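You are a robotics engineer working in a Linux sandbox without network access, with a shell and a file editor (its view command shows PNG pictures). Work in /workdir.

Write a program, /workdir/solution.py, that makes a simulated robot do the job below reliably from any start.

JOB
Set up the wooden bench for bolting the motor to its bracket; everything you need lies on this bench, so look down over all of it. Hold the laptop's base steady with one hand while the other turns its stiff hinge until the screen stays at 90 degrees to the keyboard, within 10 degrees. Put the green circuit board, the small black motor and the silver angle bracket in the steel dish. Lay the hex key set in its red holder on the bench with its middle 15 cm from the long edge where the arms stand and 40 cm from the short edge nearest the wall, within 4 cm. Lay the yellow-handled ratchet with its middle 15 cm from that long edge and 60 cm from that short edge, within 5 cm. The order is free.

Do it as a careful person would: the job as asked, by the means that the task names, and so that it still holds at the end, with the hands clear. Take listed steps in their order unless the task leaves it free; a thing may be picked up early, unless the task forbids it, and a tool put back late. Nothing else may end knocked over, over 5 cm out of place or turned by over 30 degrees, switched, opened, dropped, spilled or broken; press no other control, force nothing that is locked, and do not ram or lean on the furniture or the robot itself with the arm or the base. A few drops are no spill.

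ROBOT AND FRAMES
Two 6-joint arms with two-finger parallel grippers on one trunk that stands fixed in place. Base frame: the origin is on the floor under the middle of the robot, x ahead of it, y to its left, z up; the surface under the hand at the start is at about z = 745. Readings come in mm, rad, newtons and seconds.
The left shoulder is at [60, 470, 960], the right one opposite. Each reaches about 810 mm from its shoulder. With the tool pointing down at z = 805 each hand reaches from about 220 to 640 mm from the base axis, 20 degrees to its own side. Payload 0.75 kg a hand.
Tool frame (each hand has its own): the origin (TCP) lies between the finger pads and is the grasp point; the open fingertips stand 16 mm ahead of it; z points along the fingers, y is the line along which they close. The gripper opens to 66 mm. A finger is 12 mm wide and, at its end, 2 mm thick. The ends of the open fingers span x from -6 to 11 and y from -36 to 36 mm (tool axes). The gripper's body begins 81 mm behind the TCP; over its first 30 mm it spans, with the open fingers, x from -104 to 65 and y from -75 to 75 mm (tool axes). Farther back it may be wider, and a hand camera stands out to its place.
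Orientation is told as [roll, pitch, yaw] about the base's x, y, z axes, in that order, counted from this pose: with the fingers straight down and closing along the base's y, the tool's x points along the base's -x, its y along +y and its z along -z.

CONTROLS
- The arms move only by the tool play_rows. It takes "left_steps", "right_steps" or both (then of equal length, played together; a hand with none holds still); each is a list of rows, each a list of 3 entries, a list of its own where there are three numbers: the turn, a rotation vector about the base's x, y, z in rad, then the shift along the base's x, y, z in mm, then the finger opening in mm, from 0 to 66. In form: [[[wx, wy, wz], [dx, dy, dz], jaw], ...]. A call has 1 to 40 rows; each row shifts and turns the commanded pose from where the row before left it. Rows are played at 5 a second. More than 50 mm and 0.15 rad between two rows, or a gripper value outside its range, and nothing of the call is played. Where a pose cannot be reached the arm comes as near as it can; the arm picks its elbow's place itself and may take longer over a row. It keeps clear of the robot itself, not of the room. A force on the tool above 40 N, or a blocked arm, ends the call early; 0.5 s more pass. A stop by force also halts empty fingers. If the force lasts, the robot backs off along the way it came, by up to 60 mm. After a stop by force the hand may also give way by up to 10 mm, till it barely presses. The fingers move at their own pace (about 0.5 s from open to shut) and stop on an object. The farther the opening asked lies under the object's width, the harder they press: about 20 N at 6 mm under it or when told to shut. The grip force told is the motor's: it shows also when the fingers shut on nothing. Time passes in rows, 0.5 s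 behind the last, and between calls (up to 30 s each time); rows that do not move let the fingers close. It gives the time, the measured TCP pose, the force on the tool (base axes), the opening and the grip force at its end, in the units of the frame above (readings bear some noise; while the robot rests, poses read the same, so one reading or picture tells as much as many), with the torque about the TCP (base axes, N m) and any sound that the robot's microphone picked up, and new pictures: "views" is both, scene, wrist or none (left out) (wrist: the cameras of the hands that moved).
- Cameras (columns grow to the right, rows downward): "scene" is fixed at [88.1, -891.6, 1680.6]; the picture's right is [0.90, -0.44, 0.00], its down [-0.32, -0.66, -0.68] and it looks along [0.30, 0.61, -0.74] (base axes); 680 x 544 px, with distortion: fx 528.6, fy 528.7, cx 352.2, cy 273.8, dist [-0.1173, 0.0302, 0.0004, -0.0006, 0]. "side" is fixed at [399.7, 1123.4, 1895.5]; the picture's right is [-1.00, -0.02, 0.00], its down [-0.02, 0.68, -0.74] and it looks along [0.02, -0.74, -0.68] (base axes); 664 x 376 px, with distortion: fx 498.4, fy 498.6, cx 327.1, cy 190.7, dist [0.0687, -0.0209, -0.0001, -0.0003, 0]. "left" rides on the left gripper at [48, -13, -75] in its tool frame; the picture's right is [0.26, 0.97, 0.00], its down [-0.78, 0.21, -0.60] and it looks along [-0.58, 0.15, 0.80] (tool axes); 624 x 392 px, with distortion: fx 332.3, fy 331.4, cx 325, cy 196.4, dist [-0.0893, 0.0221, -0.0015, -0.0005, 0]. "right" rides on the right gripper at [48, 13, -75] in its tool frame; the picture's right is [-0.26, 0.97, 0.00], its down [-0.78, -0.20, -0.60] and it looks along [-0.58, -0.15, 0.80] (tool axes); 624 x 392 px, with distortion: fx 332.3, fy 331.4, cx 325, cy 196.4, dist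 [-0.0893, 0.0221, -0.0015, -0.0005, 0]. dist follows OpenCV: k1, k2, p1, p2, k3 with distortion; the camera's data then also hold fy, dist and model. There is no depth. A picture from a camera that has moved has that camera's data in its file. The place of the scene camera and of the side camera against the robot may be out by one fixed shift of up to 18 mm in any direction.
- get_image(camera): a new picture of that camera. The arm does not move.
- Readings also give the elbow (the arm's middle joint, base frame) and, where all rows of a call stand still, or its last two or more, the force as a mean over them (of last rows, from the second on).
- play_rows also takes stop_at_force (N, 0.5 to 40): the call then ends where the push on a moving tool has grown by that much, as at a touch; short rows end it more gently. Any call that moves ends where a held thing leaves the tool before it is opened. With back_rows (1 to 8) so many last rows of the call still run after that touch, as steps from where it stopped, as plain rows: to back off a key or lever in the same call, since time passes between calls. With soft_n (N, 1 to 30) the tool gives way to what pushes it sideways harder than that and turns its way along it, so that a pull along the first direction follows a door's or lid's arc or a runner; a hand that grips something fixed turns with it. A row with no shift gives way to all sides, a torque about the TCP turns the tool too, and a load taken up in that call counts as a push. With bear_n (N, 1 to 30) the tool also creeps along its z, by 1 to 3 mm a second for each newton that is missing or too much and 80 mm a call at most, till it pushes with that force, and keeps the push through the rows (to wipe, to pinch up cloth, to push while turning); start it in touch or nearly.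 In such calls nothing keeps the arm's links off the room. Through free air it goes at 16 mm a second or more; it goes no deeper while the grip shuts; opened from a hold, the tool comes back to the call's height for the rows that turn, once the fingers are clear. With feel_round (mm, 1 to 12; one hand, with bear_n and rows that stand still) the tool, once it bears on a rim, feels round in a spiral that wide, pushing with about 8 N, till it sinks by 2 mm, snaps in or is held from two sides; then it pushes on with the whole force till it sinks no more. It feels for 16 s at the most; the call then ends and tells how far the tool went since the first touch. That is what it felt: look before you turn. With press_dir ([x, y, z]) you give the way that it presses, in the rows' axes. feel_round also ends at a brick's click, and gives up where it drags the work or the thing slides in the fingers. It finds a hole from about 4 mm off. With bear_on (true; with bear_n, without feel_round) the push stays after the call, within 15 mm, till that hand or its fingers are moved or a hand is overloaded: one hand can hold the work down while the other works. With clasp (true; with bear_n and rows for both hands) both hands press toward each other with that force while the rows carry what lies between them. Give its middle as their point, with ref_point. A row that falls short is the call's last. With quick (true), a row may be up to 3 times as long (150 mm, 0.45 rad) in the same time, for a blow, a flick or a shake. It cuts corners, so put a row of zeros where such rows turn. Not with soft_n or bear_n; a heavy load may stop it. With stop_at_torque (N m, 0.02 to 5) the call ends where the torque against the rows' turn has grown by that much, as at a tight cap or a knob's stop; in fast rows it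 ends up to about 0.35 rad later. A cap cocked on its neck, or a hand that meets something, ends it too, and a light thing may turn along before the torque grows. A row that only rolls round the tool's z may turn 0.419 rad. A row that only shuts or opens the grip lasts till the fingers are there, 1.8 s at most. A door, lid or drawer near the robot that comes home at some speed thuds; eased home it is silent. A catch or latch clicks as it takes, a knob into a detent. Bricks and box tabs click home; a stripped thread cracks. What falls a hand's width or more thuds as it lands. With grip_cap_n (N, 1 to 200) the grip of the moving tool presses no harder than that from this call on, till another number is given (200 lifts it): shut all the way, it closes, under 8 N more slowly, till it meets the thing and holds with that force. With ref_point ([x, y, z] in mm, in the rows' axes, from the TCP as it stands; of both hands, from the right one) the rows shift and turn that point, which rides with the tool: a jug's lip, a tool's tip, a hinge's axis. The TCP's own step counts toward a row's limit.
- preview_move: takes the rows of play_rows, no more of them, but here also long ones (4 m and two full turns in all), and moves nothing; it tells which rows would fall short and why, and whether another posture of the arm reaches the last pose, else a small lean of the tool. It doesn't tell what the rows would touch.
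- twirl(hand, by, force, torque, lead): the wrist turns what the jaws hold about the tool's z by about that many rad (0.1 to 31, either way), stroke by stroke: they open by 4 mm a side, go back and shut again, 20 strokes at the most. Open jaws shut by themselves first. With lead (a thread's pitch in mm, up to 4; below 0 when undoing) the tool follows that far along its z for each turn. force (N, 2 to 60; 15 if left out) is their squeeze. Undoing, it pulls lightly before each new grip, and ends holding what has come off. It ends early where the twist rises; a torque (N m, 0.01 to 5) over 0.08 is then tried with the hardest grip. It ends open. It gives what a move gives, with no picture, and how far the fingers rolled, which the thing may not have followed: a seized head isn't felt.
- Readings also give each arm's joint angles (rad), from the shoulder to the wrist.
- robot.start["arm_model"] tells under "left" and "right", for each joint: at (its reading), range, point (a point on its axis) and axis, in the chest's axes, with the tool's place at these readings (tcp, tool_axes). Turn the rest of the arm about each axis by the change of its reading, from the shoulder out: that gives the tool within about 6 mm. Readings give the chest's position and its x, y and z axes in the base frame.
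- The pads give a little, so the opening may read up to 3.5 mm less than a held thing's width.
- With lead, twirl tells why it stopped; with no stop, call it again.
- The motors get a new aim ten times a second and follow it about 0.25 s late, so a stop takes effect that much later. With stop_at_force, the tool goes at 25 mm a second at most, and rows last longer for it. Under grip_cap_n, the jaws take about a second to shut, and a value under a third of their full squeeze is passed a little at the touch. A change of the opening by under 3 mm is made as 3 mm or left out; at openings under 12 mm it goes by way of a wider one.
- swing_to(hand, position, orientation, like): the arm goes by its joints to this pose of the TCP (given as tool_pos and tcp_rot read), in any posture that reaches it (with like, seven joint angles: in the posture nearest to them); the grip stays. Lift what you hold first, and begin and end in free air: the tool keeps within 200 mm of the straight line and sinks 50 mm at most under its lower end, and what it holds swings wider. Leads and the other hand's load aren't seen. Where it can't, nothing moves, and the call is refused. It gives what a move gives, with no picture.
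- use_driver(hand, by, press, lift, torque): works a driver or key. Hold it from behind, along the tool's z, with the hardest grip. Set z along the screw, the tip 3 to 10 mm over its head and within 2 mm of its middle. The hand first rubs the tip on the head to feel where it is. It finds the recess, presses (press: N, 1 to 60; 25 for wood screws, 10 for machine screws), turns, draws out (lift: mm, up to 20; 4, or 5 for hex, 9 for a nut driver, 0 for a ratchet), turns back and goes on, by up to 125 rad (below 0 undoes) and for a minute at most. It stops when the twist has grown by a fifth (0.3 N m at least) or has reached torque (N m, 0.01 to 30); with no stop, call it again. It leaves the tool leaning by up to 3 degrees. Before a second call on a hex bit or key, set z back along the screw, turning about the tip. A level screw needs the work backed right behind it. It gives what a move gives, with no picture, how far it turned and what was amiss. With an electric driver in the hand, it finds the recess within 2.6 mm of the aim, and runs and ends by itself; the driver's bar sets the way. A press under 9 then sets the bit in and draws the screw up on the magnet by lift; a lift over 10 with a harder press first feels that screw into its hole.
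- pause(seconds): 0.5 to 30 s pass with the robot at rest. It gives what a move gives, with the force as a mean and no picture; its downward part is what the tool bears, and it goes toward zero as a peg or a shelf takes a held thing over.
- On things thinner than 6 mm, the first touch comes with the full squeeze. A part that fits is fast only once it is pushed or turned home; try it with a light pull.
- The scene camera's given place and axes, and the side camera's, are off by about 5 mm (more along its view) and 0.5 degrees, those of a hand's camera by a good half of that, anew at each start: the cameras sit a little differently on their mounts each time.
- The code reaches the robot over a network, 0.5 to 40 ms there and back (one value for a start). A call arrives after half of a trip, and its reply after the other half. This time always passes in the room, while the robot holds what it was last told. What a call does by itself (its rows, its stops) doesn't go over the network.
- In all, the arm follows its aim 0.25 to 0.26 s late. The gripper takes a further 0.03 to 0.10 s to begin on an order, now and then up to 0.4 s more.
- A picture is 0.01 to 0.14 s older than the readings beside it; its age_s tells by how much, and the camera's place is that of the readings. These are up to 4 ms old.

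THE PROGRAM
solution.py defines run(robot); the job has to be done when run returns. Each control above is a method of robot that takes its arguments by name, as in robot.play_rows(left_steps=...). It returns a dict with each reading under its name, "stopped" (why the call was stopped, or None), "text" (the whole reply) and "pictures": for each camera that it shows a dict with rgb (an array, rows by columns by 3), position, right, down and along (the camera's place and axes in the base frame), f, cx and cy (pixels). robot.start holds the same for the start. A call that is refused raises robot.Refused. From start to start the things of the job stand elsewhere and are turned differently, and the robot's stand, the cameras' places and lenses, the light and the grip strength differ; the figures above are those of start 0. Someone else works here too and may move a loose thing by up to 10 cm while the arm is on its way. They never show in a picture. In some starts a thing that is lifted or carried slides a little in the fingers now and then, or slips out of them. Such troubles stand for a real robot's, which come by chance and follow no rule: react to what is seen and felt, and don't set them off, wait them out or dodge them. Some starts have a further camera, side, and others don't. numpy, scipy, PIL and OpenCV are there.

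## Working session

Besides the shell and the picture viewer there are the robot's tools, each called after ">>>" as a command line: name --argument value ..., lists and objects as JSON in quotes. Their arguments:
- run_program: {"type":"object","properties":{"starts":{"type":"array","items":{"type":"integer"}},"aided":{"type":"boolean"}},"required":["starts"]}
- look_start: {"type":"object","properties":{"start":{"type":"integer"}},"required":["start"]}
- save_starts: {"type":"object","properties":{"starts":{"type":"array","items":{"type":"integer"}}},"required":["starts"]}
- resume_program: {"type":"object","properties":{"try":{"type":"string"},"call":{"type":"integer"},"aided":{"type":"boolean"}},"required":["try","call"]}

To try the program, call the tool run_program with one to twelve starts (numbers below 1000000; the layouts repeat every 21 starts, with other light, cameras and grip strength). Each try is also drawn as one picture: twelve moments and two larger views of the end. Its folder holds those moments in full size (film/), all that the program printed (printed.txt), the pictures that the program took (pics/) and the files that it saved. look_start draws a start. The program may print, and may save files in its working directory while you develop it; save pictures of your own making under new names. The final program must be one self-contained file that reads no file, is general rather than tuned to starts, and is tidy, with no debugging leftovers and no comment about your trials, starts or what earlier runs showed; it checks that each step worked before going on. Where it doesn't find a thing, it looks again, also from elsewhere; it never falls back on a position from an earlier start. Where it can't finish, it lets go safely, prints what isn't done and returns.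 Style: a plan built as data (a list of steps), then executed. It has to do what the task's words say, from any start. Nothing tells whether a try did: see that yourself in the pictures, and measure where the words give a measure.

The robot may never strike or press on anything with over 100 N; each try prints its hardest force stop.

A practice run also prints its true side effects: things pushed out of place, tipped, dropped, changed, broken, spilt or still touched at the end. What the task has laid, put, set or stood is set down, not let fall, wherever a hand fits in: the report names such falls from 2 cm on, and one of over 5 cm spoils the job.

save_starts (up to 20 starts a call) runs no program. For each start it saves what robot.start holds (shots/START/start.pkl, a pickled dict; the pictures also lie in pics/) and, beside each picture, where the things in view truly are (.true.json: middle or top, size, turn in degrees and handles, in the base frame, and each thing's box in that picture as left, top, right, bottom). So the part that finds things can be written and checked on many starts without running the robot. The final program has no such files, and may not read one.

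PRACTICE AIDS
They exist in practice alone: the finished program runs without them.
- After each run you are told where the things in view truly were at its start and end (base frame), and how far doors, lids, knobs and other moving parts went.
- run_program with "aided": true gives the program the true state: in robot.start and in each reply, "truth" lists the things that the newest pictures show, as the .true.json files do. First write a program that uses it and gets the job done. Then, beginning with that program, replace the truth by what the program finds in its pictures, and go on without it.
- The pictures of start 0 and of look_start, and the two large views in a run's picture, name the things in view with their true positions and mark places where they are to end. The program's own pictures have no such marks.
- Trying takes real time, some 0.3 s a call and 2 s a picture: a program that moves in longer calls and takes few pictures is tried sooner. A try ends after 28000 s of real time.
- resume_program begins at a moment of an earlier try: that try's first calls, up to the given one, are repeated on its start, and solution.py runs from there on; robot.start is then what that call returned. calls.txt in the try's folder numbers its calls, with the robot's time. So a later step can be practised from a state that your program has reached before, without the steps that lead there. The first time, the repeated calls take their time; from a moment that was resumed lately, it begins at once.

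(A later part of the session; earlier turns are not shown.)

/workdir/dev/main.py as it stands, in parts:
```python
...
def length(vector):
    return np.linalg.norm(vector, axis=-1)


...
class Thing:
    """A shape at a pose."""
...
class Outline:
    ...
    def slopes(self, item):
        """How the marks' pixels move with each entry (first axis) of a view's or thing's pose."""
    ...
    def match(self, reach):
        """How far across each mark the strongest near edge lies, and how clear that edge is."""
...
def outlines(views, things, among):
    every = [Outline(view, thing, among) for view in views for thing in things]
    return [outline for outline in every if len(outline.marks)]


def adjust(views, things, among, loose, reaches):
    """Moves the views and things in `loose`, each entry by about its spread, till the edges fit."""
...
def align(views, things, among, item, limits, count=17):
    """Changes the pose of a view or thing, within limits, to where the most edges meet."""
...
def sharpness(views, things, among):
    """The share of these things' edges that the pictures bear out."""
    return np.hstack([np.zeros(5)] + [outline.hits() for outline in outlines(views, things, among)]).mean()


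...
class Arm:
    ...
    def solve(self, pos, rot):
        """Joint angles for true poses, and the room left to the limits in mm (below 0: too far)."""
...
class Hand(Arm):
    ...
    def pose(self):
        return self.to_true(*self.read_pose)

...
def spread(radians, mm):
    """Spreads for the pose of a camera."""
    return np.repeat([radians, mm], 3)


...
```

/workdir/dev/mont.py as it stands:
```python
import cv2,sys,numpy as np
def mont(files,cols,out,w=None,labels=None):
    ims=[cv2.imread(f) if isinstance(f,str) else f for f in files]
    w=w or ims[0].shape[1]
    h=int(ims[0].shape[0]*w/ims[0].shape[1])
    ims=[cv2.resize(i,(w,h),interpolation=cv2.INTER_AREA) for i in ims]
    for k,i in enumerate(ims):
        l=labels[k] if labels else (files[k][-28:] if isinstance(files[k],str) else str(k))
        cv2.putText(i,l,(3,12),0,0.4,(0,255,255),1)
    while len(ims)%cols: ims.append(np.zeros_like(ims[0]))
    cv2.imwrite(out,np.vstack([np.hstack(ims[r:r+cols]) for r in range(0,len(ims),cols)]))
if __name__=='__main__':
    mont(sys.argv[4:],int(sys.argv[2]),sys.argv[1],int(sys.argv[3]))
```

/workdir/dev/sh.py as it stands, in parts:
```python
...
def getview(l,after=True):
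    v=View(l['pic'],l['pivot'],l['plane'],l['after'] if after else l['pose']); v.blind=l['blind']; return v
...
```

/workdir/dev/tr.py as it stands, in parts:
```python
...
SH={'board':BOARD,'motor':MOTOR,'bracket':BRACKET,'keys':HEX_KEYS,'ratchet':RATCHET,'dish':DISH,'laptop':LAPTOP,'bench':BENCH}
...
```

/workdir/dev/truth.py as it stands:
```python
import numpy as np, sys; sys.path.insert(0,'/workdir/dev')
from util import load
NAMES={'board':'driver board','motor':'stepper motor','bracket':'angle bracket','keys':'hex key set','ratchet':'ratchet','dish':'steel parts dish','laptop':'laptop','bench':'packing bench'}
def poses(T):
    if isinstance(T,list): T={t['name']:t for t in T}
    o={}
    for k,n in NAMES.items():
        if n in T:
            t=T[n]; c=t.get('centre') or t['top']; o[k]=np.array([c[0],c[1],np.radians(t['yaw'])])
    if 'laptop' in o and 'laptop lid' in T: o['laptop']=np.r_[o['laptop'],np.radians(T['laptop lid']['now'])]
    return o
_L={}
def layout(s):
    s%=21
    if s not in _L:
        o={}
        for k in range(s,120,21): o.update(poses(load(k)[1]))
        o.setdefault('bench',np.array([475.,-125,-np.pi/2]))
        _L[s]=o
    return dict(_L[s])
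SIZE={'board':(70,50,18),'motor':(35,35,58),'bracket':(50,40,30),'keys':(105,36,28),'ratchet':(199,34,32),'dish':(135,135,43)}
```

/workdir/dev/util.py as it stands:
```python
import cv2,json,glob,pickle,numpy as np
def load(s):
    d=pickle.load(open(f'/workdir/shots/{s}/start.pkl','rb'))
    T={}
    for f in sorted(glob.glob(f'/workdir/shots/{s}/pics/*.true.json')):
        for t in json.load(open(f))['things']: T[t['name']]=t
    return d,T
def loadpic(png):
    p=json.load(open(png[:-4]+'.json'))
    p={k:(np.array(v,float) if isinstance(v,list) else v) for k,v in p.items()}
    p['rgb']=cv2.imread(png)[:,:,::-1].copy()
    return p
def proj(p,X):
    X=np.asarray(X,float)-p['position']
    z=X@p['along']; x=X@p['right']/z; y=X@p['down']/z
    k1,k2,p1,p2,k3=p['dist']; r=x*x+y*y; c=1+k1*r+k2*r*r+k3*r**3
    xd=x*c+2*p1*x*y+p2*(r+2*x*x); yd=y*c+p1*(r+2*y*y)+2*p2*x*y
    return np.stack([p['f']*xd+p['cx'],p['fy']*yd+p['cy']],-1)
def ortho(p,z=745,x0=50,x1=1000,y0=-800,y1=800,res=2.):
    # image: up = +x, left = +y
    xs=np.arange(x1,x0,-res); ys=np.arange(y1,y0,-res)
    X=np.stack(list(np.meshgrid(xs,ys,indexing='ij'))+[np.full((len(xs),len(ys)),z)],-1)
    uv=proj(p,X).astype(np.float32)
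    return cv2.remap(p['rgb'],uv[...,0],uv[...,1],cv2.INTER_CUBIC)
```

```bash
cd /workdir; cut -c1-170 runs/015_start1/printed.txt | head -45; echo; cut -c1-170 runs/015_start2/printed.txt | head -75
```

```text
[4 8s] furniture ben:0,2,0° lap:1,6,0°,lid131/130
[6 32s]   calibrate l 0.85 fault [-2.1  2.5 -0.4] [-3.3  5.2 -4. ]
[9 40s]   calibrate r 0.10 fault [0. 0. 0.] [0. 0. 0.]
[9 40s] loose 4 dis:-1,6,0° key:-1,4,1° circuit board:none rat:-1,0,-0° motor:none bra:237,16,-35°!!
[12 57s]  measure lap:-0,6,-0°,lid130/130
[13 57s]   calibrate r 0.13 fault [0. 0. 0.] [0. 0. 0.]
[20 85s]  measure lap:-1,6,0°,lid88/88
[28 114s]  measure lap:-0,6,0°,lid88/87
[32 128s]   calibrate l 0.61 fault [-1.6  2.4 -0.5] [-3.7  7.6  1.2]
[35 137s]   calibrate r 0.10 fault [0. 0. 0.] [0. 0. 0.]
[35 137s] loose 4 circuit board:none motor:none
[38 149s]   calibrate l 0.62 fault [-1.6  1.9 -0.5] [-4.   6.9  2.8]
[41 158s]   calibrate r 0.47 fault [-8.4 -0.5  0.9] [ 2.6 -1.   0.2]
[41 158s] loose 6 boa:-0,3,0° mot:1,-3,-26°!!
[41 158s] move circuit board left final lean 0 roll 0 [550.9 230.7   4. ] 420
[44 173s]   inspect l boa:1,0,0° fit 0.87/0.86 fault [-1.4  1.6  0.3] [-7.6  6.4  1.6]
[46 175s]   inspect l boa:-0,0,1° fit 0.88/0.62 fault [-1.4  2.2  0.8] [-7.6  5.9 -0.3]
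put the circuit board in the dish: the fingers have missed the circuit board
[53 187s] move circuit board left final lean 0 roll 0 [550.9 230.7   4. ] 420
[55 191s]   inspect l boa:2,0,1° fit 0.86/0.87 fault [-1.5  1.8  0.7] [-7.6  7.1  1. ]
[57 194s]   inspect l boa:1,0,1° fit 0.89/0.80 fault [-1.6  2.6  0.5] [-6.9  6.2  0.9]
[62 203s]  took w 29.0 off [ 0.8  1.  -0.7]
[64 209s]   inspect l dis:-3,7,0° fit 0.23/0.02 fault [-0.6  3.   0.5] [-4.9  9.5 -3.4]
[72 222s]   inspect l dis:-3,5,0° fit 0.66/0.85 fault [-1.2  2.7  0.2] [-2.9  7.1 -4. ]
[72 222s]  put ([553.0, 227.0, 760.0], 60.0, 5, [749.0, 771.0])
[72 222s] move motor right relay lean 14 roll 0 [315.   0.   0.] 270
[75 233s]   inspect r mot:6,1,-4° fit 0.81/0.58 fault [-8.2 -0.9  1.8] [-4.9 -3.4 -4.8]
put the motor in the dish: the motor lies otherwise than planned
[75 233s] move motor right relay lean 0 roll 0 [315. -25.   0.] 0
[77 236s]   inspect r mot:4,-1,-6° fit 0.80/0.66 fault [-8.6 -0.1  2.2] [-2.6 -2.1 -5. ]
[79 238s]   inspect r mot:4,0,-4° fit 0.77/0.45 fault [-8.4 -0.1  2.3] [-1.  -1.5 -5. ]
[84 247s]  took w 34.0 off [-0.3  0.1 -2.3]
[93 263s]   inspect r mot:6,-1,-1° fit 0.71/0.69 fault [-9.1  0.3  3.5] [ 2.4  1.2 -4.6]
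[93 263s]  put ([313.0, -26.0, 774.0], -178.0, 0, [745.0, 803.0])
[93 263s] move motor left final lean 14 roll 0 [585.6 208.6   4. ] 420
[96 271s]   inspect l mot:-1,-3,-1° fit 0.76/0.72 fault [-2.1  2.4  0.2] [-8.8 11.8 -4.4]
[98 273s]   inspect l mot:1,-5,2° fit 0.74/0.59 fault [-1.7  2.5  0.1] [-8.6 12.8 -2.3]
[104 283s]  took w 34.6 off [ 0.5 -1.  -3.7]
[106 288s]   inspect l dis:-3,5,0° fit 0.31/0.44 fault [-1.6  2.5 -0.1] [-11.   12.5  -4.1]
[115 302s]   inspect l dis:-2,5,0° fit 0.66/0.28 fault [-1.3  1.5  0.5] [-7.5 12.8 -6.9]
[115 302s]  put ([588.0, 202.0, 779.0], -121.0, 3, [749.0, 809.0])
[115 302s] move angle bracket right relay lean 40 roll 0 [340.  75.   0.] 270
[118 312s]   inspect r bra:234,-116,-166°!! fit 0.19/0.25 fault [-8.8  0.6  3.6] [ 1.9  2.9 -8. ]
put the angle bracket in the dish: the angle bracket lies otherwise than planned
put the angle bracket in the dish: no way to reach the angle bracket and its place

[4 8s] furniture ben:2,17,-0° lap:-1,18,1°,lid131/130
[6 30s]   calibrate l 0.74 fault [-5.3 -0.2  2.7] [-2.9 -1.2 -0.2]
[9 38s]   calibrate r 0.62 fault [-6.1  2.2  4.6] [-1.9  2.1  2.5]
[9 38s] loose 4 dis:1,9,0° key:0,8,-2° boa:1,12,1° rat:3,14,-1° mot:-2,15,-2° angle bracket:none
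[12 51s]  measure lap:-2,6,0°,lid130/130
[13 51s]   calibrate r 0.09 fault [-6.1  2.2  4.6] [-1.9  2.1  2.5]
[20 78s]  measure lap:-2,6,0°,lid131/131
[23 92s]  measure lap:-1,12,1°,lid131/131
[26 106s]  measure lap:-1,16,1°,lid131/132
[33 133s]  measure lap:-2,18,1°,lid132/132
[36 149s]  measure lap:-3,6,0°,lid132/132
[37 149s]   calibrate r 0.10 fault [-6.1  2.2  4.6] [-1.9  2.1  2.5]
[44 177s]  measure lap:-3,6,0°,lid132/133
[47 190s]  measure lap:-3,4,0°,lid133/133
[50 202s]  measure lap:-3,7,0°,lid133/133
[60 232s]  measure lap:-3,18,2°,lid133/134
[64 248s]  measure lap:-5,5,0°,lid133/134
[65 248s]   calibrate r 0.09 fault [-6.1  2.2  4.6] [-1.9  2.1  2.5]
[72 274s]  measure lap:-0,20,1°,lid129/129
[75 286s]  measure lap:-1,6,0°,lid129/129
[78 298s]  measure lap:-1,6,0°,lid130/129
[86 325s]  measure lap:-1,14,1°,lid130/130
[89 339s]  measure lap:-2,3,0°,lid130/130
[90 339s]   calibrate r 0.10 fault [-6.1  2.2  4.6] [-1.9  2.1  2.5]
[97 366s]  measure lap:-3,7,1°,lid112/114
[100 378s]  measure lap:1,12,1°,lid103/102
[103 389s]  measure lap:-4,5,-0°,lid92/92
[112 421s]  measure lap:-2,15,-1°,lid92/92
[112 421s] move circuit board right relay lean 0 roll 0 [315. -75.   0.] 150
[115 437s]   inspect r boa:2,8,-6° fit 0.85/0.25 fault [-7.   3.1  4.5] [ 6.1  4.4 -0.8]
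[117 439s]   inspect r boa:2,7,-5° fit 0.86/0.15 fault [-7.3  3.3  4.9] [ 5.8  6.3 -4.5]
[122 448s]  took w 29.0 off [-0.6 -0.  -3.7]
[131 463s]   inspect r boa:1,10,-4° fit 0.88/0.59 fault [-6.3  1.6  6.8] [ 1.5  1.3 -7.3]
[131 463s]  put ([313.0, -82.0, 754.0], 155.0, 0, [745.0, 763.0])
[131 463s] move circuit board left final lean 14 roll 0 [538.2 157.8   4. ] 465
[134 472s]   inspect l boa:3,8,-1° fit 0.79/0.81 fault [-5.4 -1.3  4.3] [-5.3  2.7 -2.2]
[136 475s]   inspect l boa:2,12,1° fit 0.34/0.75 fault [-5.3 -1.3  4.3] [-5.8  0.5 -2.2]
put the circuit board in the dish: the circuit board lies otherwise than planned
[136 475s] move circuit board left final lean 29 roll -11 [538.2 157.8   4. ] 465
[138 479s]   inspect l boa:-1,13,-0° fit 0.71/0.63 fault [-4.2 -1.4  4.7] [-5.3  7.  -7.1]
[140 482s]   inspect l boa:-1,16,-0° fit 0.57/0.34 fault [-4.1 -1.3  4.7] [-8.   5.2 -6.4]
put the circuit board in the dish: the fingers have missed the circuit board
[146 492s] move circuit board left final lean 29 roll -11 [538.2 157.8   4. ] 465
[148 497s]   inspect l boa:1,20,0° fit 0.63/0.40 fault [-4.5 -1.5  4.4] [-10.6   8.3  -5.9]
[150 500s]   inspect l boa:1,17,0° fit 0.59/0.24 fault [-4.2 -1.4  3.9] [-10.    9.   -6.7]
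put the circuit board in the dish: the fingers have missed the circuit board
[157 512s] move motor right relay lean 0 roll 0 [290. -25.   0.] 330
[160 521s]   inspect r mot:1,13,-1° fit 0.67/0.63 fault [-5.4  1.8  7.2] [ 2.3 13.  -3.5]
[162 523s]   inspect r mot:0,14,-1° fit 0.71/0.33 fault [-5.1  1.8  7.4] [ 3.2 12.8 -2.8]
[168 533s]  took w 33.6 off [-0.2 -0.3 -6.1]
[177 549s]   inspect r mot:-11,11,-4° fit 0.90/0.47 fault [-5.5  2.8  7.2] [ 7.1  8.5 -4.8]
[177 549s]  put ([302.0, -34.0, 774.0], 60.0, 0, [745.0, 803.0])
[177 549s] move motor left final lean 14 roll 0 [552.1 189.9   4. ] 0
[180 556s]   inspect l mot:-0,22,2°!! fit 0.78/0.32 fault [-6.1 -0.8  5.1] [-20.8   5.5  -2.6]
[182 559s]   inspect l mot:-1,21,2°!! fit 0.79/0.50 fault [-6.  -0.7  5.4] [-22.8   5.6  -0.8]
[188 569s]  took w 34.6 off [ -4.2   3.  -15.4]
[190 574s]   inspect l dis:-5,11,0° fit 0.30/0.48 fault [-4.7 -0.8  4.5] [-12.1   3.5  -1.6]
[198 587s]   inspect l dis:-4,11,0° fit 0.74/0.73 fault [-4.5 -0.8  5. ] [-11.1   4.2  -0.9]
[198 587s]  put ([556.0, 181.0, 778.0], 88.0, 0, [749.0, 807.0])
[203 596s]   calibrate l 0.58 fault [-5.3 -0.3  2.6] [-10.    2.6  -4.1]
[206 605s]   calibrate r 0.50 fault [-6.9  3.2  3.7] [-2.  17.3 -9. ]
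[206 605s] loose 4 angle bracket:none
[209 615s]   calibrate l 0.56 fault [-4.6 -1.1  2.9] [-13.5   1.3  -1.1]
[212 624s]   calibrate r 0.54 fault [-6.4  2.9  4.5] [-0.2  8.7 -0.2]
[212 624s] loose 6 bra:1,15,-0°
[212 624s] move angle bracket right relay lean 14 roll 0 [415. -75.   0.] 120
[214 630s]   inspect r bra:-0,16,-2° fit 0.84/0.84 fault [-6.5  2.9  5.6] [12.9  1.4 -1.8]
[216 633s]   inspect r bra:-2,16,-3° fit 0.76/0.68 fault [-6.4  2.9  5.7] [ 9.5  4.7 -4.3]
[221 641s]  took w 1.8 off [-0.3 -1.1 -0.7]
[230 656s]   inspect r bra:-7,18,-1° fit 0.81/0.92 fault [-7.   2.3  6.2] [14.5  5.3  0.2]
[230 656s]  put ([423.0, -92.0, 760.0], 123.0, 0, [745.0, 775.0])
[230 656s] move angle bracket left final lean 27 roll 0 [546.  149.   21.6] 180
[233 667s]   inspect l bra:-5,19,-1° fit 0.54/0.68 fault [-5.1 -1.1  4.3] [-18.4   4.4   1.2]
[235 670s]   inspect l bra:-6,19,-0°!! fit 0.56/0.68 fault [-5.3 -1.1  4.5] [-18.2   4.1   1.4]
[241 680s]  took w 1.8 off [  0.8  -0.9 -12.1]
```

```bash
cd /workdir; cut -c1-170 runs/015_start3/printed.txt | head -24; echo; cut -c1-170 runs/015_start5/printed.txt | head -16; cat dev/sh.py
```

```text
[4 8s] furniture ben:-0,-1,0° lap:-1,0,0°,lid131/130
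[6 31s]   calibrate l 0.73 fault [-0.4  2.7  1.5] [-1.2  1.2 -3.6]
[9 40s]   calibrate r 0.53 fault [-2.3  0.8  2.8] [-2.2 -4.2  0.9]
[9 40s] loose 4 dis:-2,0,0° key:-2,-1,1° boa:-1,0,-0° rat:-2,1,0° mot:-2,-1,2° bra:-1,0,0°
[13 58s]  measure lap:-1,0,0°,lid131/130
[14 58s]   calibrate l 0.42 fault [-1.4  2.8  2.3] [ 0.8  2.1 -6.1]
[21 88s]  measure lap:-2,-2,0°,lid87/88
[28 115s]  measure lap:-2,-2,0°,lid87/87
[28 115s] move circuit board left final lean 0 roll 0 [373.4 231.    4. ] 465
[30 134s]   inspect l boa:-1,0,1° fit 0.82/0.78 fault [-1.   3.2  1.8] [-4.5 13.  -5.1]
[32 137s]   inspect l boa:2,-0,1° fit 0.86/0.81 fault [-1.2  2.5  2.3] [-3.1 13.9 -5.1]
[38 148s]  took w 28.9 off [0.5 0.4 2. ]
[40 152s]   inspect l dis:-3,2,0° fit 0.27/0.40 fault [-1.4  3.2  2. ] [ 0.2  4.6 -8. ]
[48 165s]   inspect l dis:1,-0,0° fit 0.69/0.71 fault [-1.3  3.2  1.6] [ 4.3  6.5 -8.9]
[48 165s]  put ([374.0, 236.0, 758.0], 105.0, 0, [749.0, 767.0])
[48 165s] move motor right relay lean 40 roll 0 [440.  50.   0.] 120
[51 175s]   inspect r mot:3,-6,-9° fit 0.76/0.57 fault [-3.1  1.4  4.4] [2.5 3.8 0. ]
[53 178s]   inspect r mot:5,-7,2° fit 0.90/0.53 fault [-3.   1.7  4.5] [3.3 3.8 1.5]
[58 187s]  took w 33.5 off [ 2.9 -2.7 -0.9]
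[67 204s]   inspect r mot:8,2,-1° fit 0.80/0.56 fault [-3.9  1.2  3.6] [-3.1  3.4 -1.3]
[67 204s]  put ([433.0, 51.0, 774.0], 118.0, 0, [745.0, 803.0])
[67 204s] move motor left final lean 0 roll 0 [413.5 243.3   4. ] 645
[70 213s]   inspect l mot:5,0,-1° fit 0.86/0.70 fault [-2.6  4.4  1.9] [ 0.5 19.8 -7.8]
[72 216s]   inspect l mot:5,-0,-2° fit 0.89/0.44 fault [-2.7  4.2  2.3] [-0.6 16.8 -7.9]

[4 10s] furniture ben:-1,1,0° lap:-2,-1,1°,lid131/130
[6 33s]   calibrate l 0.87 fault [ 0.8  0.3 -2.2] [-2.5  2.  -0.5]
[9 42s]   calibrate r 0.55 fault [-3.9 -1.4  3.6] [-4.2  2.3 -3.6]
[9 42s] loose 4 dis:-2,-0,0° key:-1,0,2° boa:-2,1,-2° rat:-0,1,-1° mot:-2,2,-4° bra:-1,2,-1°
[13 59s]  measure lap:-3,-0,1°,lid129/130
[14 59s]   calibrate l 0.65 fault [-0.9  0.8 -2.2] [-2.9  2.1 -0.8]
[21 90s]  measure lap:-3,-2,2°,lid93/88
[24 102s]  measure lap:-1,-1,1°,lid82/84
[32 129s]  measure lap:-0,-1,1°,lid82/83
turn the laptop's screen to 90 degrees: no way to reach the laptop with both hands
turn the laptop's screen to 90 degrees: no way to reach the laptop with both hands
turn the laptop's screen to 90 degrees: no way to reach the laptop with both hands
[32 129s] move circuit board left final lean 0 roll 0 [510.5 373.    4. ] 0
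[34 146s]   inspect l boa:-1,-1,0° fit 0.75/0.47 fault [-0.7  0.3 -3.2] [1.  2.6 3.6]
[36 149s]   inspect l boa:1,-1,0° fit 0.89/0.86 fault [-0.8  0.3 -3.4] [2.8 2.1 1.9]
put the circuit board in the dish: the fingers have missed the circuit board
"""sh.py RUN n n ... : draws the views logged at these call counts with the state that followed"""
from tr import *
BY={sh.name:sh for sh in [*SH.values(),PLATFORM]}
def getview(l,after=True):
    v=View(l['pic'],l['pivot'],l['plane'],l['after'] if after else l['pose']); v.blind=l['blind']; return v
def things(l): return [Thing(BY[n] if isinstance(n,str) else n,p) for n,p in l['things'].values()]
if __name__=='__main__':
    ims=[];lab=[]; L=None
    for a in sys.argv[1:]:
        if '_' in a: L=pickle.load(open(f'runs/{a}/log.pkl','rb')); continue
        for i,l in enumerate(L):
            if l['n']==int(a):
                nx=L[min(i+1,len(L)-1)]; th={t.shape.name:t for t in things(l)}; th.update({t.shape.name:t for t in things(nx) if t.shape.name not in th or length(t.pose[:2]-th[t.shape.name].pose[:2])<40})
                ims.append(draw(getview(l),list(th.values()),2)); lab.append(a)
    mont(ims,3 if len(ims)>4 else 2,'dev/m.png',624,lab)
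```

```bash
cd /workdir; export OMP_NUM_THREADS=1 OPENBLAS_NUM_THREADS=1; cat dev/tr.py; sed -n 1,30p runs/015_start2/calls.txt | cut -c1-200; ls runs/015_start2 runs/015_start2/pics | head -30; cd dev; cd ..; PYTHONPATH=dev python dev/sh.py 015_start2 19 20 12 277
```

```text
import sys; sys.path.insert(0,'/workdir/dev')
from main import *
import truth as _t, pickle, glob
from util import load, loadpic
cv2.setNumThreads(1)
from mont import mont
np.set_printoptions(precision=1,suppress=True,linewidth=200,threshold=60)
SH={'board':BOARD,'motor':MOTOR,'bracket':BRACKET,'keys':HEX_KEYS,'ratchet':RATCHET,'dish':DISH,'laptop':LAPTOP,'bench':BENCH}
def tothings(P):
    return {k:Thing(SH[k],[p[0],p[1],0,p[2]+(np.pi/2 if k=='bench' else 0),p[3] if len(p)>3 else 0]) for k,p in P.items()}
def true(s):
    T=tothings(_t.layout(s)); T['platform']=Thing(PLATFORM); return T
def which(robot):
    T=_t.poses(robot.start['truth'])
    return min(range(21),key=lambda s:sum(length(_t.layout(s)[k][:2]-T[k][:2]) for k in T if k in _t.layout(s)))
def draw(v,things,k=1,blind=True):
    im=cv2.resize(v.picture['rgb'][:,:,::-1],None,fx=k,fy=k,interpolation=cv2.INTER_CUBIC)
    if blind:
        c=cv2.findContours(cv2.resize(v.blind,None,fx=k,fy=k,interpolation=0),cv2.RETR_LIST,cv2.CHAIN_APPROX_SIMPLE)[0]; cv2.drawContours(im,c,-1,(255,128,0),1)
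    for o in outlines([v],things,things):
        for u,h in zip(o.pixels,o.hits()): cv2.circle(im,(int((u[0]+.5)*k),int((u[1]+.5)*k)),1 if k>1 else 0,(255,255,0) if h>.3 else (255,0,255),-1)
    return im
def truth_of(l):
    T=true(l['layout'])
    for k,t in tothings(_t.poses(l['truth'])).items():
        if k!='laptop' or t.pose[4]: T[k]=t
    return T
def mkview(l,fault=None):
    A={s:Arm(s) for s in('left','right')}; c=l['cam']
    if c in A:
        if fault is not None: A[c].fault=fault
        p=l['read'][c][0]; v=View(l['pic'],p,A[c].plane(p),A[c].fault)
    else: v=View(l['pic'])
    for s,a in A.items(): v.cover(*a.balls(l['joints'][s],l['width'][s]))
    return v
1 4.5 s play_rows
2 8.3 s play_rows
3 8.3 s get_image
4 8.5 s get_image
5 29.7 s play_rows
6 29.7 s get_image
7 33.2 s play_rows
8 37.5 s play_rows
9 37.5 s get_image
10 51.0 s play_rows
11 51.1 s get_image
12 51.1 s get_image
13 60.5 s get_image
14 62.6 s play_rows
15 64.3 s play_rows
16 66.9 s play_rows
17 71.8 s play_rows
18 78.2 s play_rows
19 78.2 s get_image
20 78.3 s get_image
21 92.4 s play_rows
22 92.4 s get_image
23 92.5 s get_image
24 105.8 s play_rows
25 105.8 s get_image
26 105.9 s get_image
27 118.3 s play_rows
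28 123.3 s play_rows
29 125.4 s play_rows
30 127.1 s play_rows
runs/015_start2:
calls.txt
film
film.png
log.pkl
pics
printed.txt
solution.py

runs/015_start2/pics:
000_left.json
000_left.png
000_right.json
000_right.png
000_scene.json
000_scene.png
000_side.json
000_side.png
004_scene.json
004_scene.png
005_side.json
005_side.png
008_left.json
008_left.png
012_right.json
012_right.png
015_scene.json
015_scene.png
016_side.json
016_side.pngTraceback (most recent call last):
  File "/workdir/dev/sh.py", line 2, in <module>
    from tr import *
  File "/workdir/dev/tr.py", line 2, in <module>
    from main import *
  File "/workdir/dev/main.py", line 12, in <module>
    import cv2
ModuleNotFoundError: No module named 'cv2'
```

View /workdir/dev/m.png

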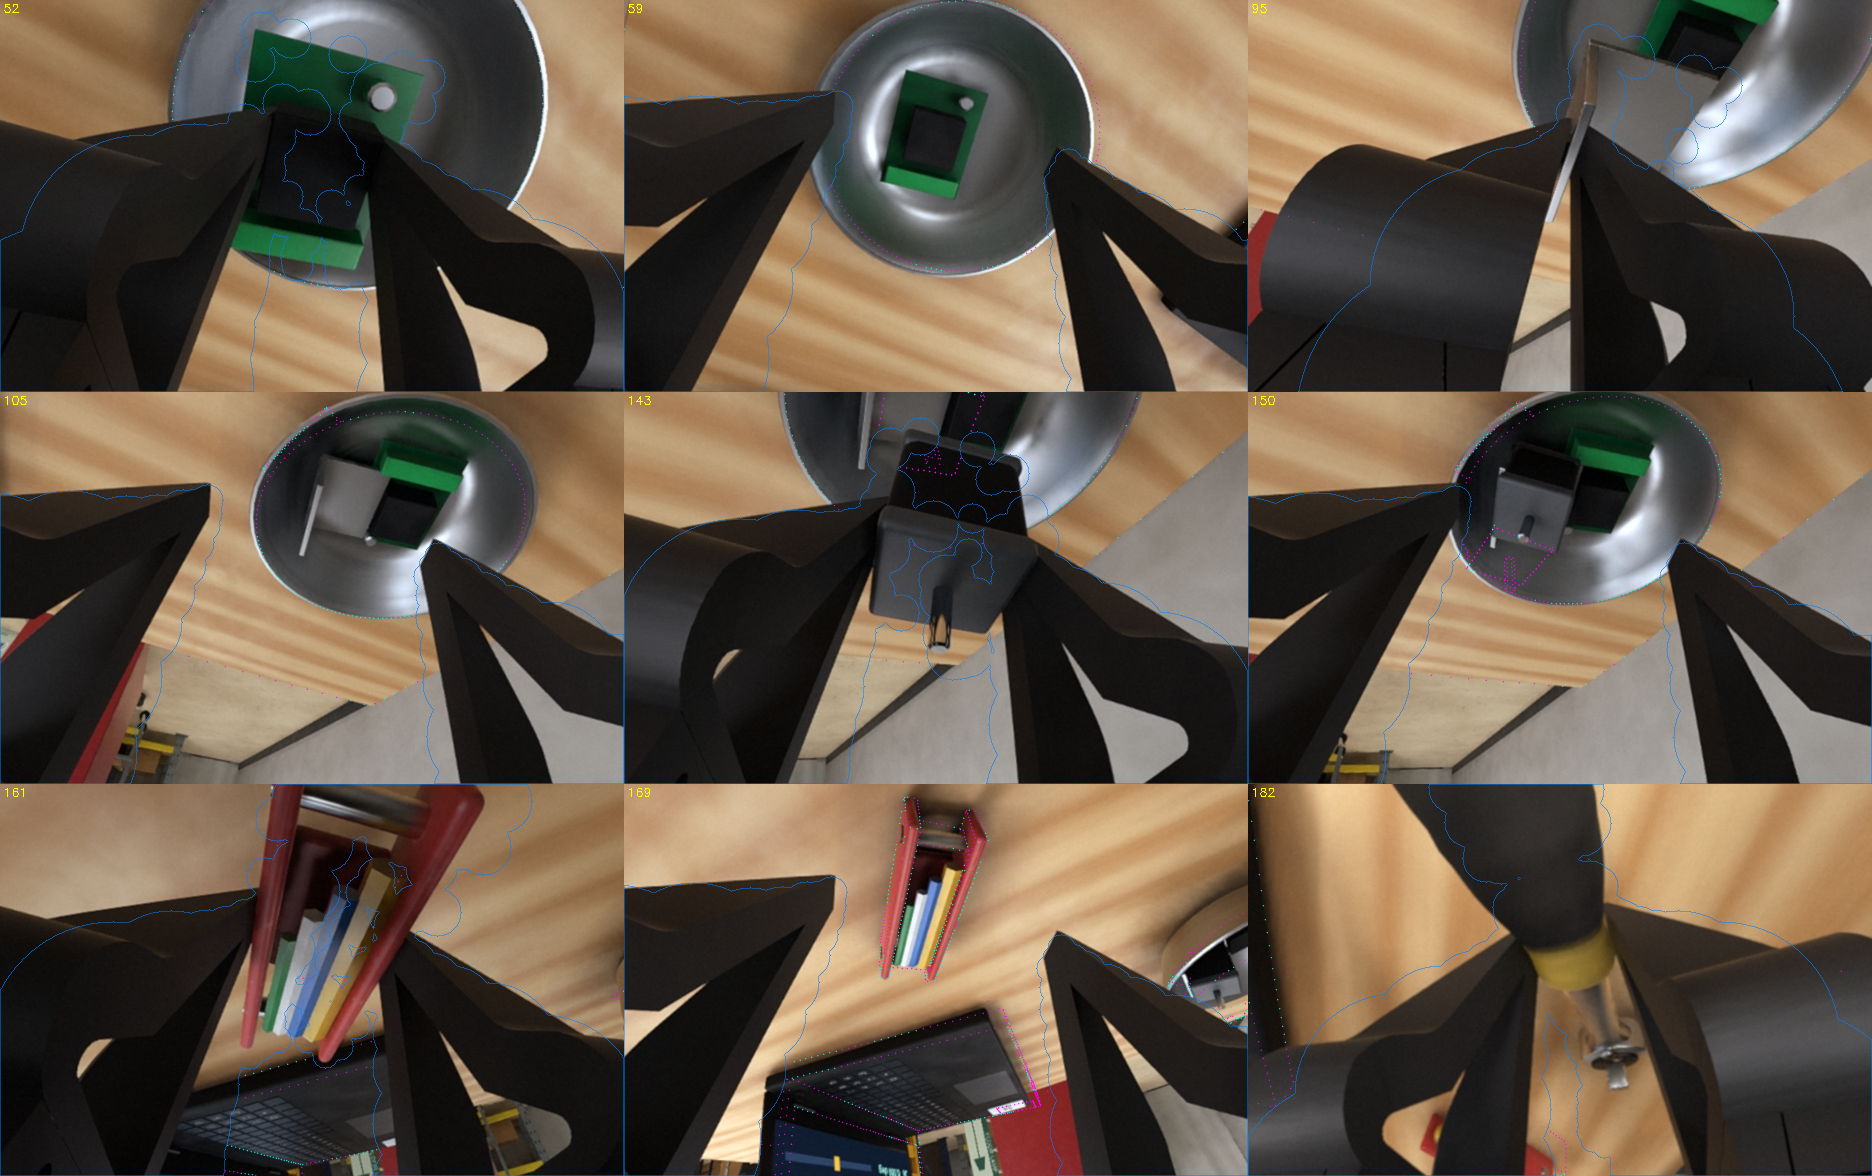

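```bash
cd /workdir; export OMP_NUM_THREADS=1 OPENBLAS_NUM_THREADS=1; python dev/sh.py 015_start2 4 20 13 277
```

```text
(no output)
```

View /workdir/dev/m.png

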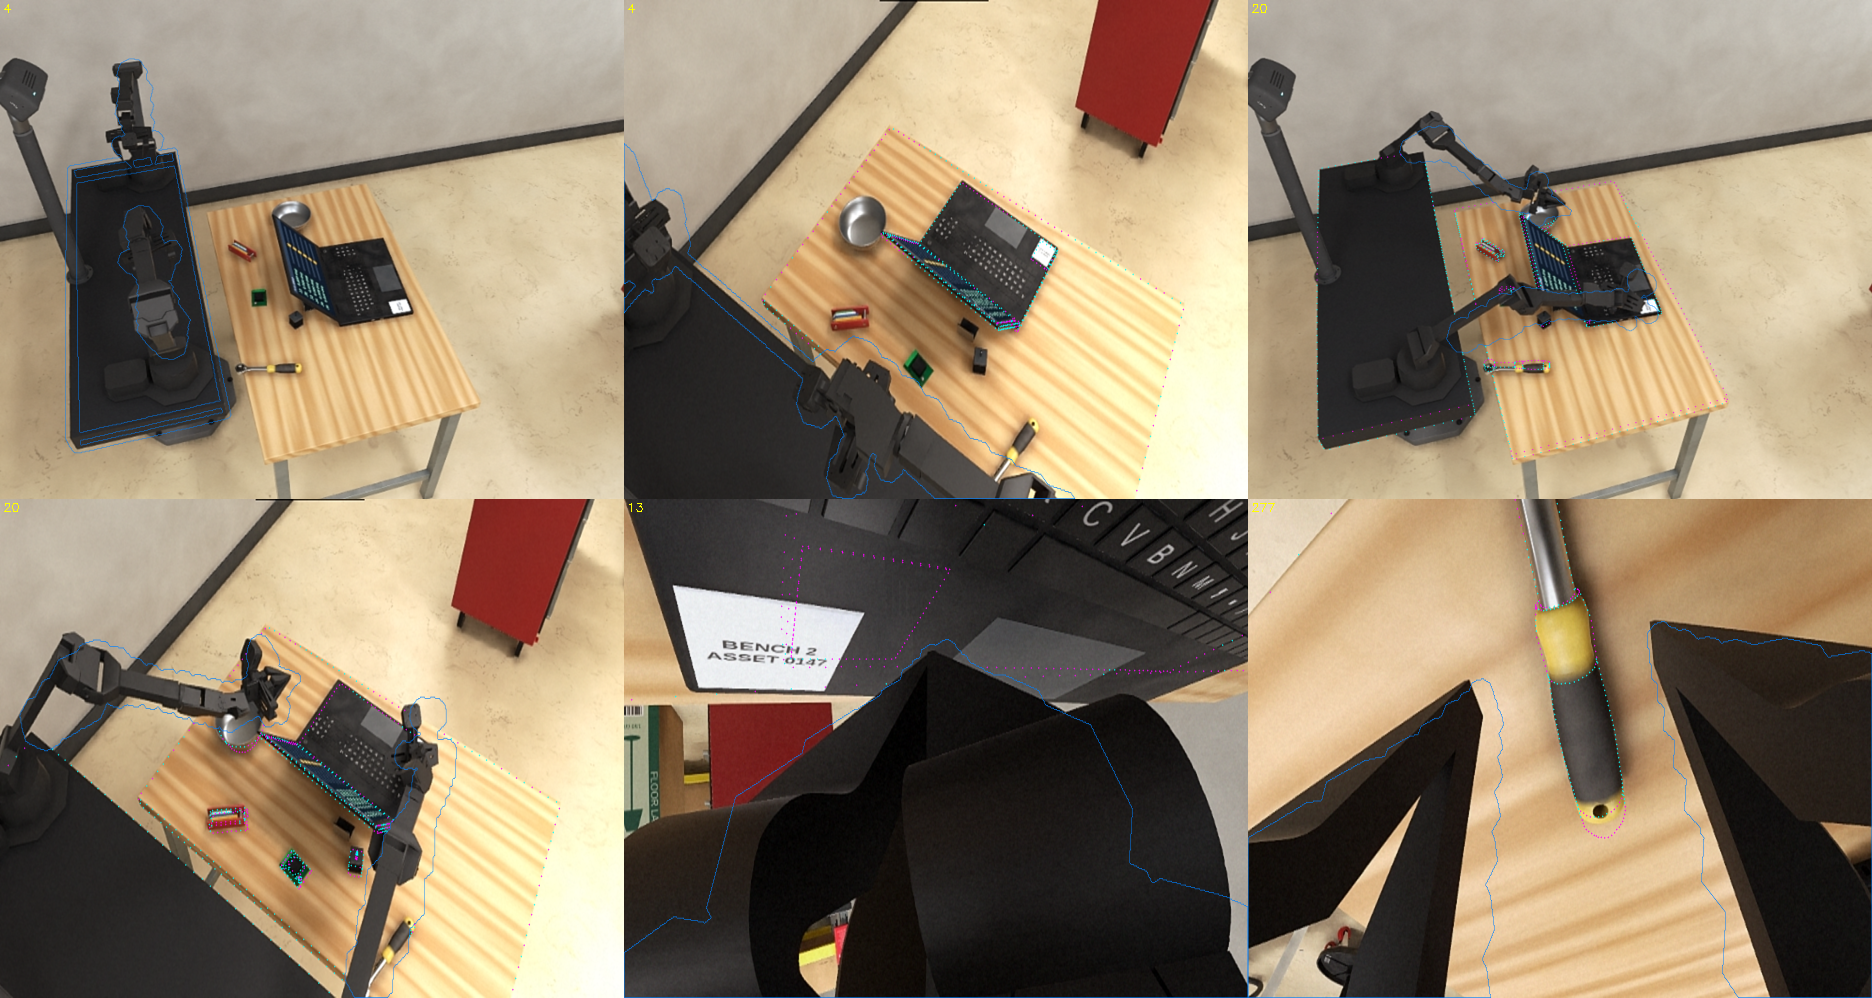

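```bash
cd /workdir; export OMP_NUM_THREADS=1 OPENBLAS_NUM_THREADS=1; cat > dev/f1.py <<'E'
"""true camera poses of all logged hand views -> dev/faults_RUN.pkl"""
from sh import *
CAM={'left':([48,-13,-75],[[.26,.97,0],[-.78,.21,-.6],[-.58,.15,.8]]),'right':([48,13,-75],[[-.26,.97,0],[-.78,-.2,-.6],[-.58,-.15,.8]])}
def toolpose(l):
    p=l['pic']; A=np.array([p['right'],p['down'],p['along']]).T; best=None
    for s,(o,ax) in CAM.items():
        u,_,vt=np.linalg.svd(A@np.array(ax)); R=u@vt
        e=length(l['pivot']+R@o-p['position'])
        if best is None or e<best[0]: best=(e,s,R)
    return best[1],l['pivot'],best[2]
def info(v,T):
    seen=outlines([v],T,T)
    if not seen: return np.zeros((6,6))
    m,t=np.hstack([o.match(3) for o in seen]); S=np.vstack([(o.slopes(v)*o.across).sum(2).T for o in seen])
    w=t*np.hstack([o.weights for o in seen])/(1+(m/.75)**2)
    return S.T*w@S
rng=np.random.default_rng(0)
if __name__=='__main__':
  for run in sys.argv[1:]:
    L=pickle.load(open(f'runs/{run}/log.pkl','rb')); out=[]; last={}
    for i,l in enumerate(L):
        if np.allclose(l['pivot'],l['pic']['position']) or not l['truth']: continue
        s,pos,rot=toolpose(l); q,_=Arm(s).solve(pos,rot)
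        T=[Thing(SH[k],p) for k,p in l['truth'].items() if k in('bench','laptop') or SH[k].name in l['things'] or l['n']<12]
        dish=l['truth']['dish'][:2]
        T=[t for t in T if t.shape is DISH or length(t.pose[:2]-dish)>55]+[Thing(PLATFORM)]
        best=None
        starts=[l['after'],np.r_[l['after'][:3],0,0,0]]+([last[s]] if s in last else [])
        for k in range(9):
            v=getview(l); v.pose=np.array(starts[k%len(starts)])+(k>=len(starts))*rng.normal(0,1,6)*spread(.03,7)
            align([v],T,T,v,spread(.12 if k==1 else .05,0),13)
            adjust([v],T,T,{v:spread(.04,14)},(14,10,7,5,4,3,3))
            sc=sharpness([v],T,T)
            if best is None or sc>best[0]: best=(sc,v)
            if k>=2 and best[0]>.6: break
        sc,v=best; I=info(v,T)
        if sc>.4: last[s]=v.pose.copy()
        sd=np.sqrt(np.diag(np.linalg.inv(I+np.diag(1/spread(.1,30)**2))))
        out.append(dict(n=l['n'],side=s,q=q,pos=pos,rot=rot,plane=l['plane'],pose=v.pose.copy(),I=I,sc=sc,sd=sd))
        print(run[-7:],l['n'],s[0],np.round(q,1),f'{sc:.2f}',np.degrees(v.pose[:3]),v.pose[3:].round(),'sd',np.degrees(sd[:3]),sd[3:].round(),flush=True)
    pickle.dump(out,open(f'dev/faults_{run}.pkl','wb'))
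E
(python dev/f1.py 015_start2 015_start5 > dev/o1.txt 2>&1 &) ; python dev/f1.py 015_start3 015_start1 014_start4 > dev/o2.txt 2>&1; sleep 5; sort -s -k3,3 dev/o1.txt | grep start2; sort -s -k3,3 dev/o2.txt | grep start3
```

```text
(no output)
```

```bash
cd /workdir; tail -5 dev/o1.txt dev/o2.txt
```

```text
tail: option used in invalid context -- 5
```

```bash
cd /workdir; tail -n 6 dev/o1.txt; tail -n 3 dev/o2.txt
```

```text
Traceback (most recent call last):
  File "/workdir/dev/f1.py", line 24, in <module>
    T=[Thing(SH[k],p) for k,p in l['truth'].items() if k in('bench','laptop') or SH[k].name in l['things'] or l['n']<12]
                                                                                 ~~^^^
KeyError: 'platform'
    T=[Thing(SH[k],p) for k,p in l['truth'].items() if k in('bench','laptop') or SH[k].name in l['things'] or l['n']<12]
                                                                                 ~~^^^
KeyError: 'platform'
```

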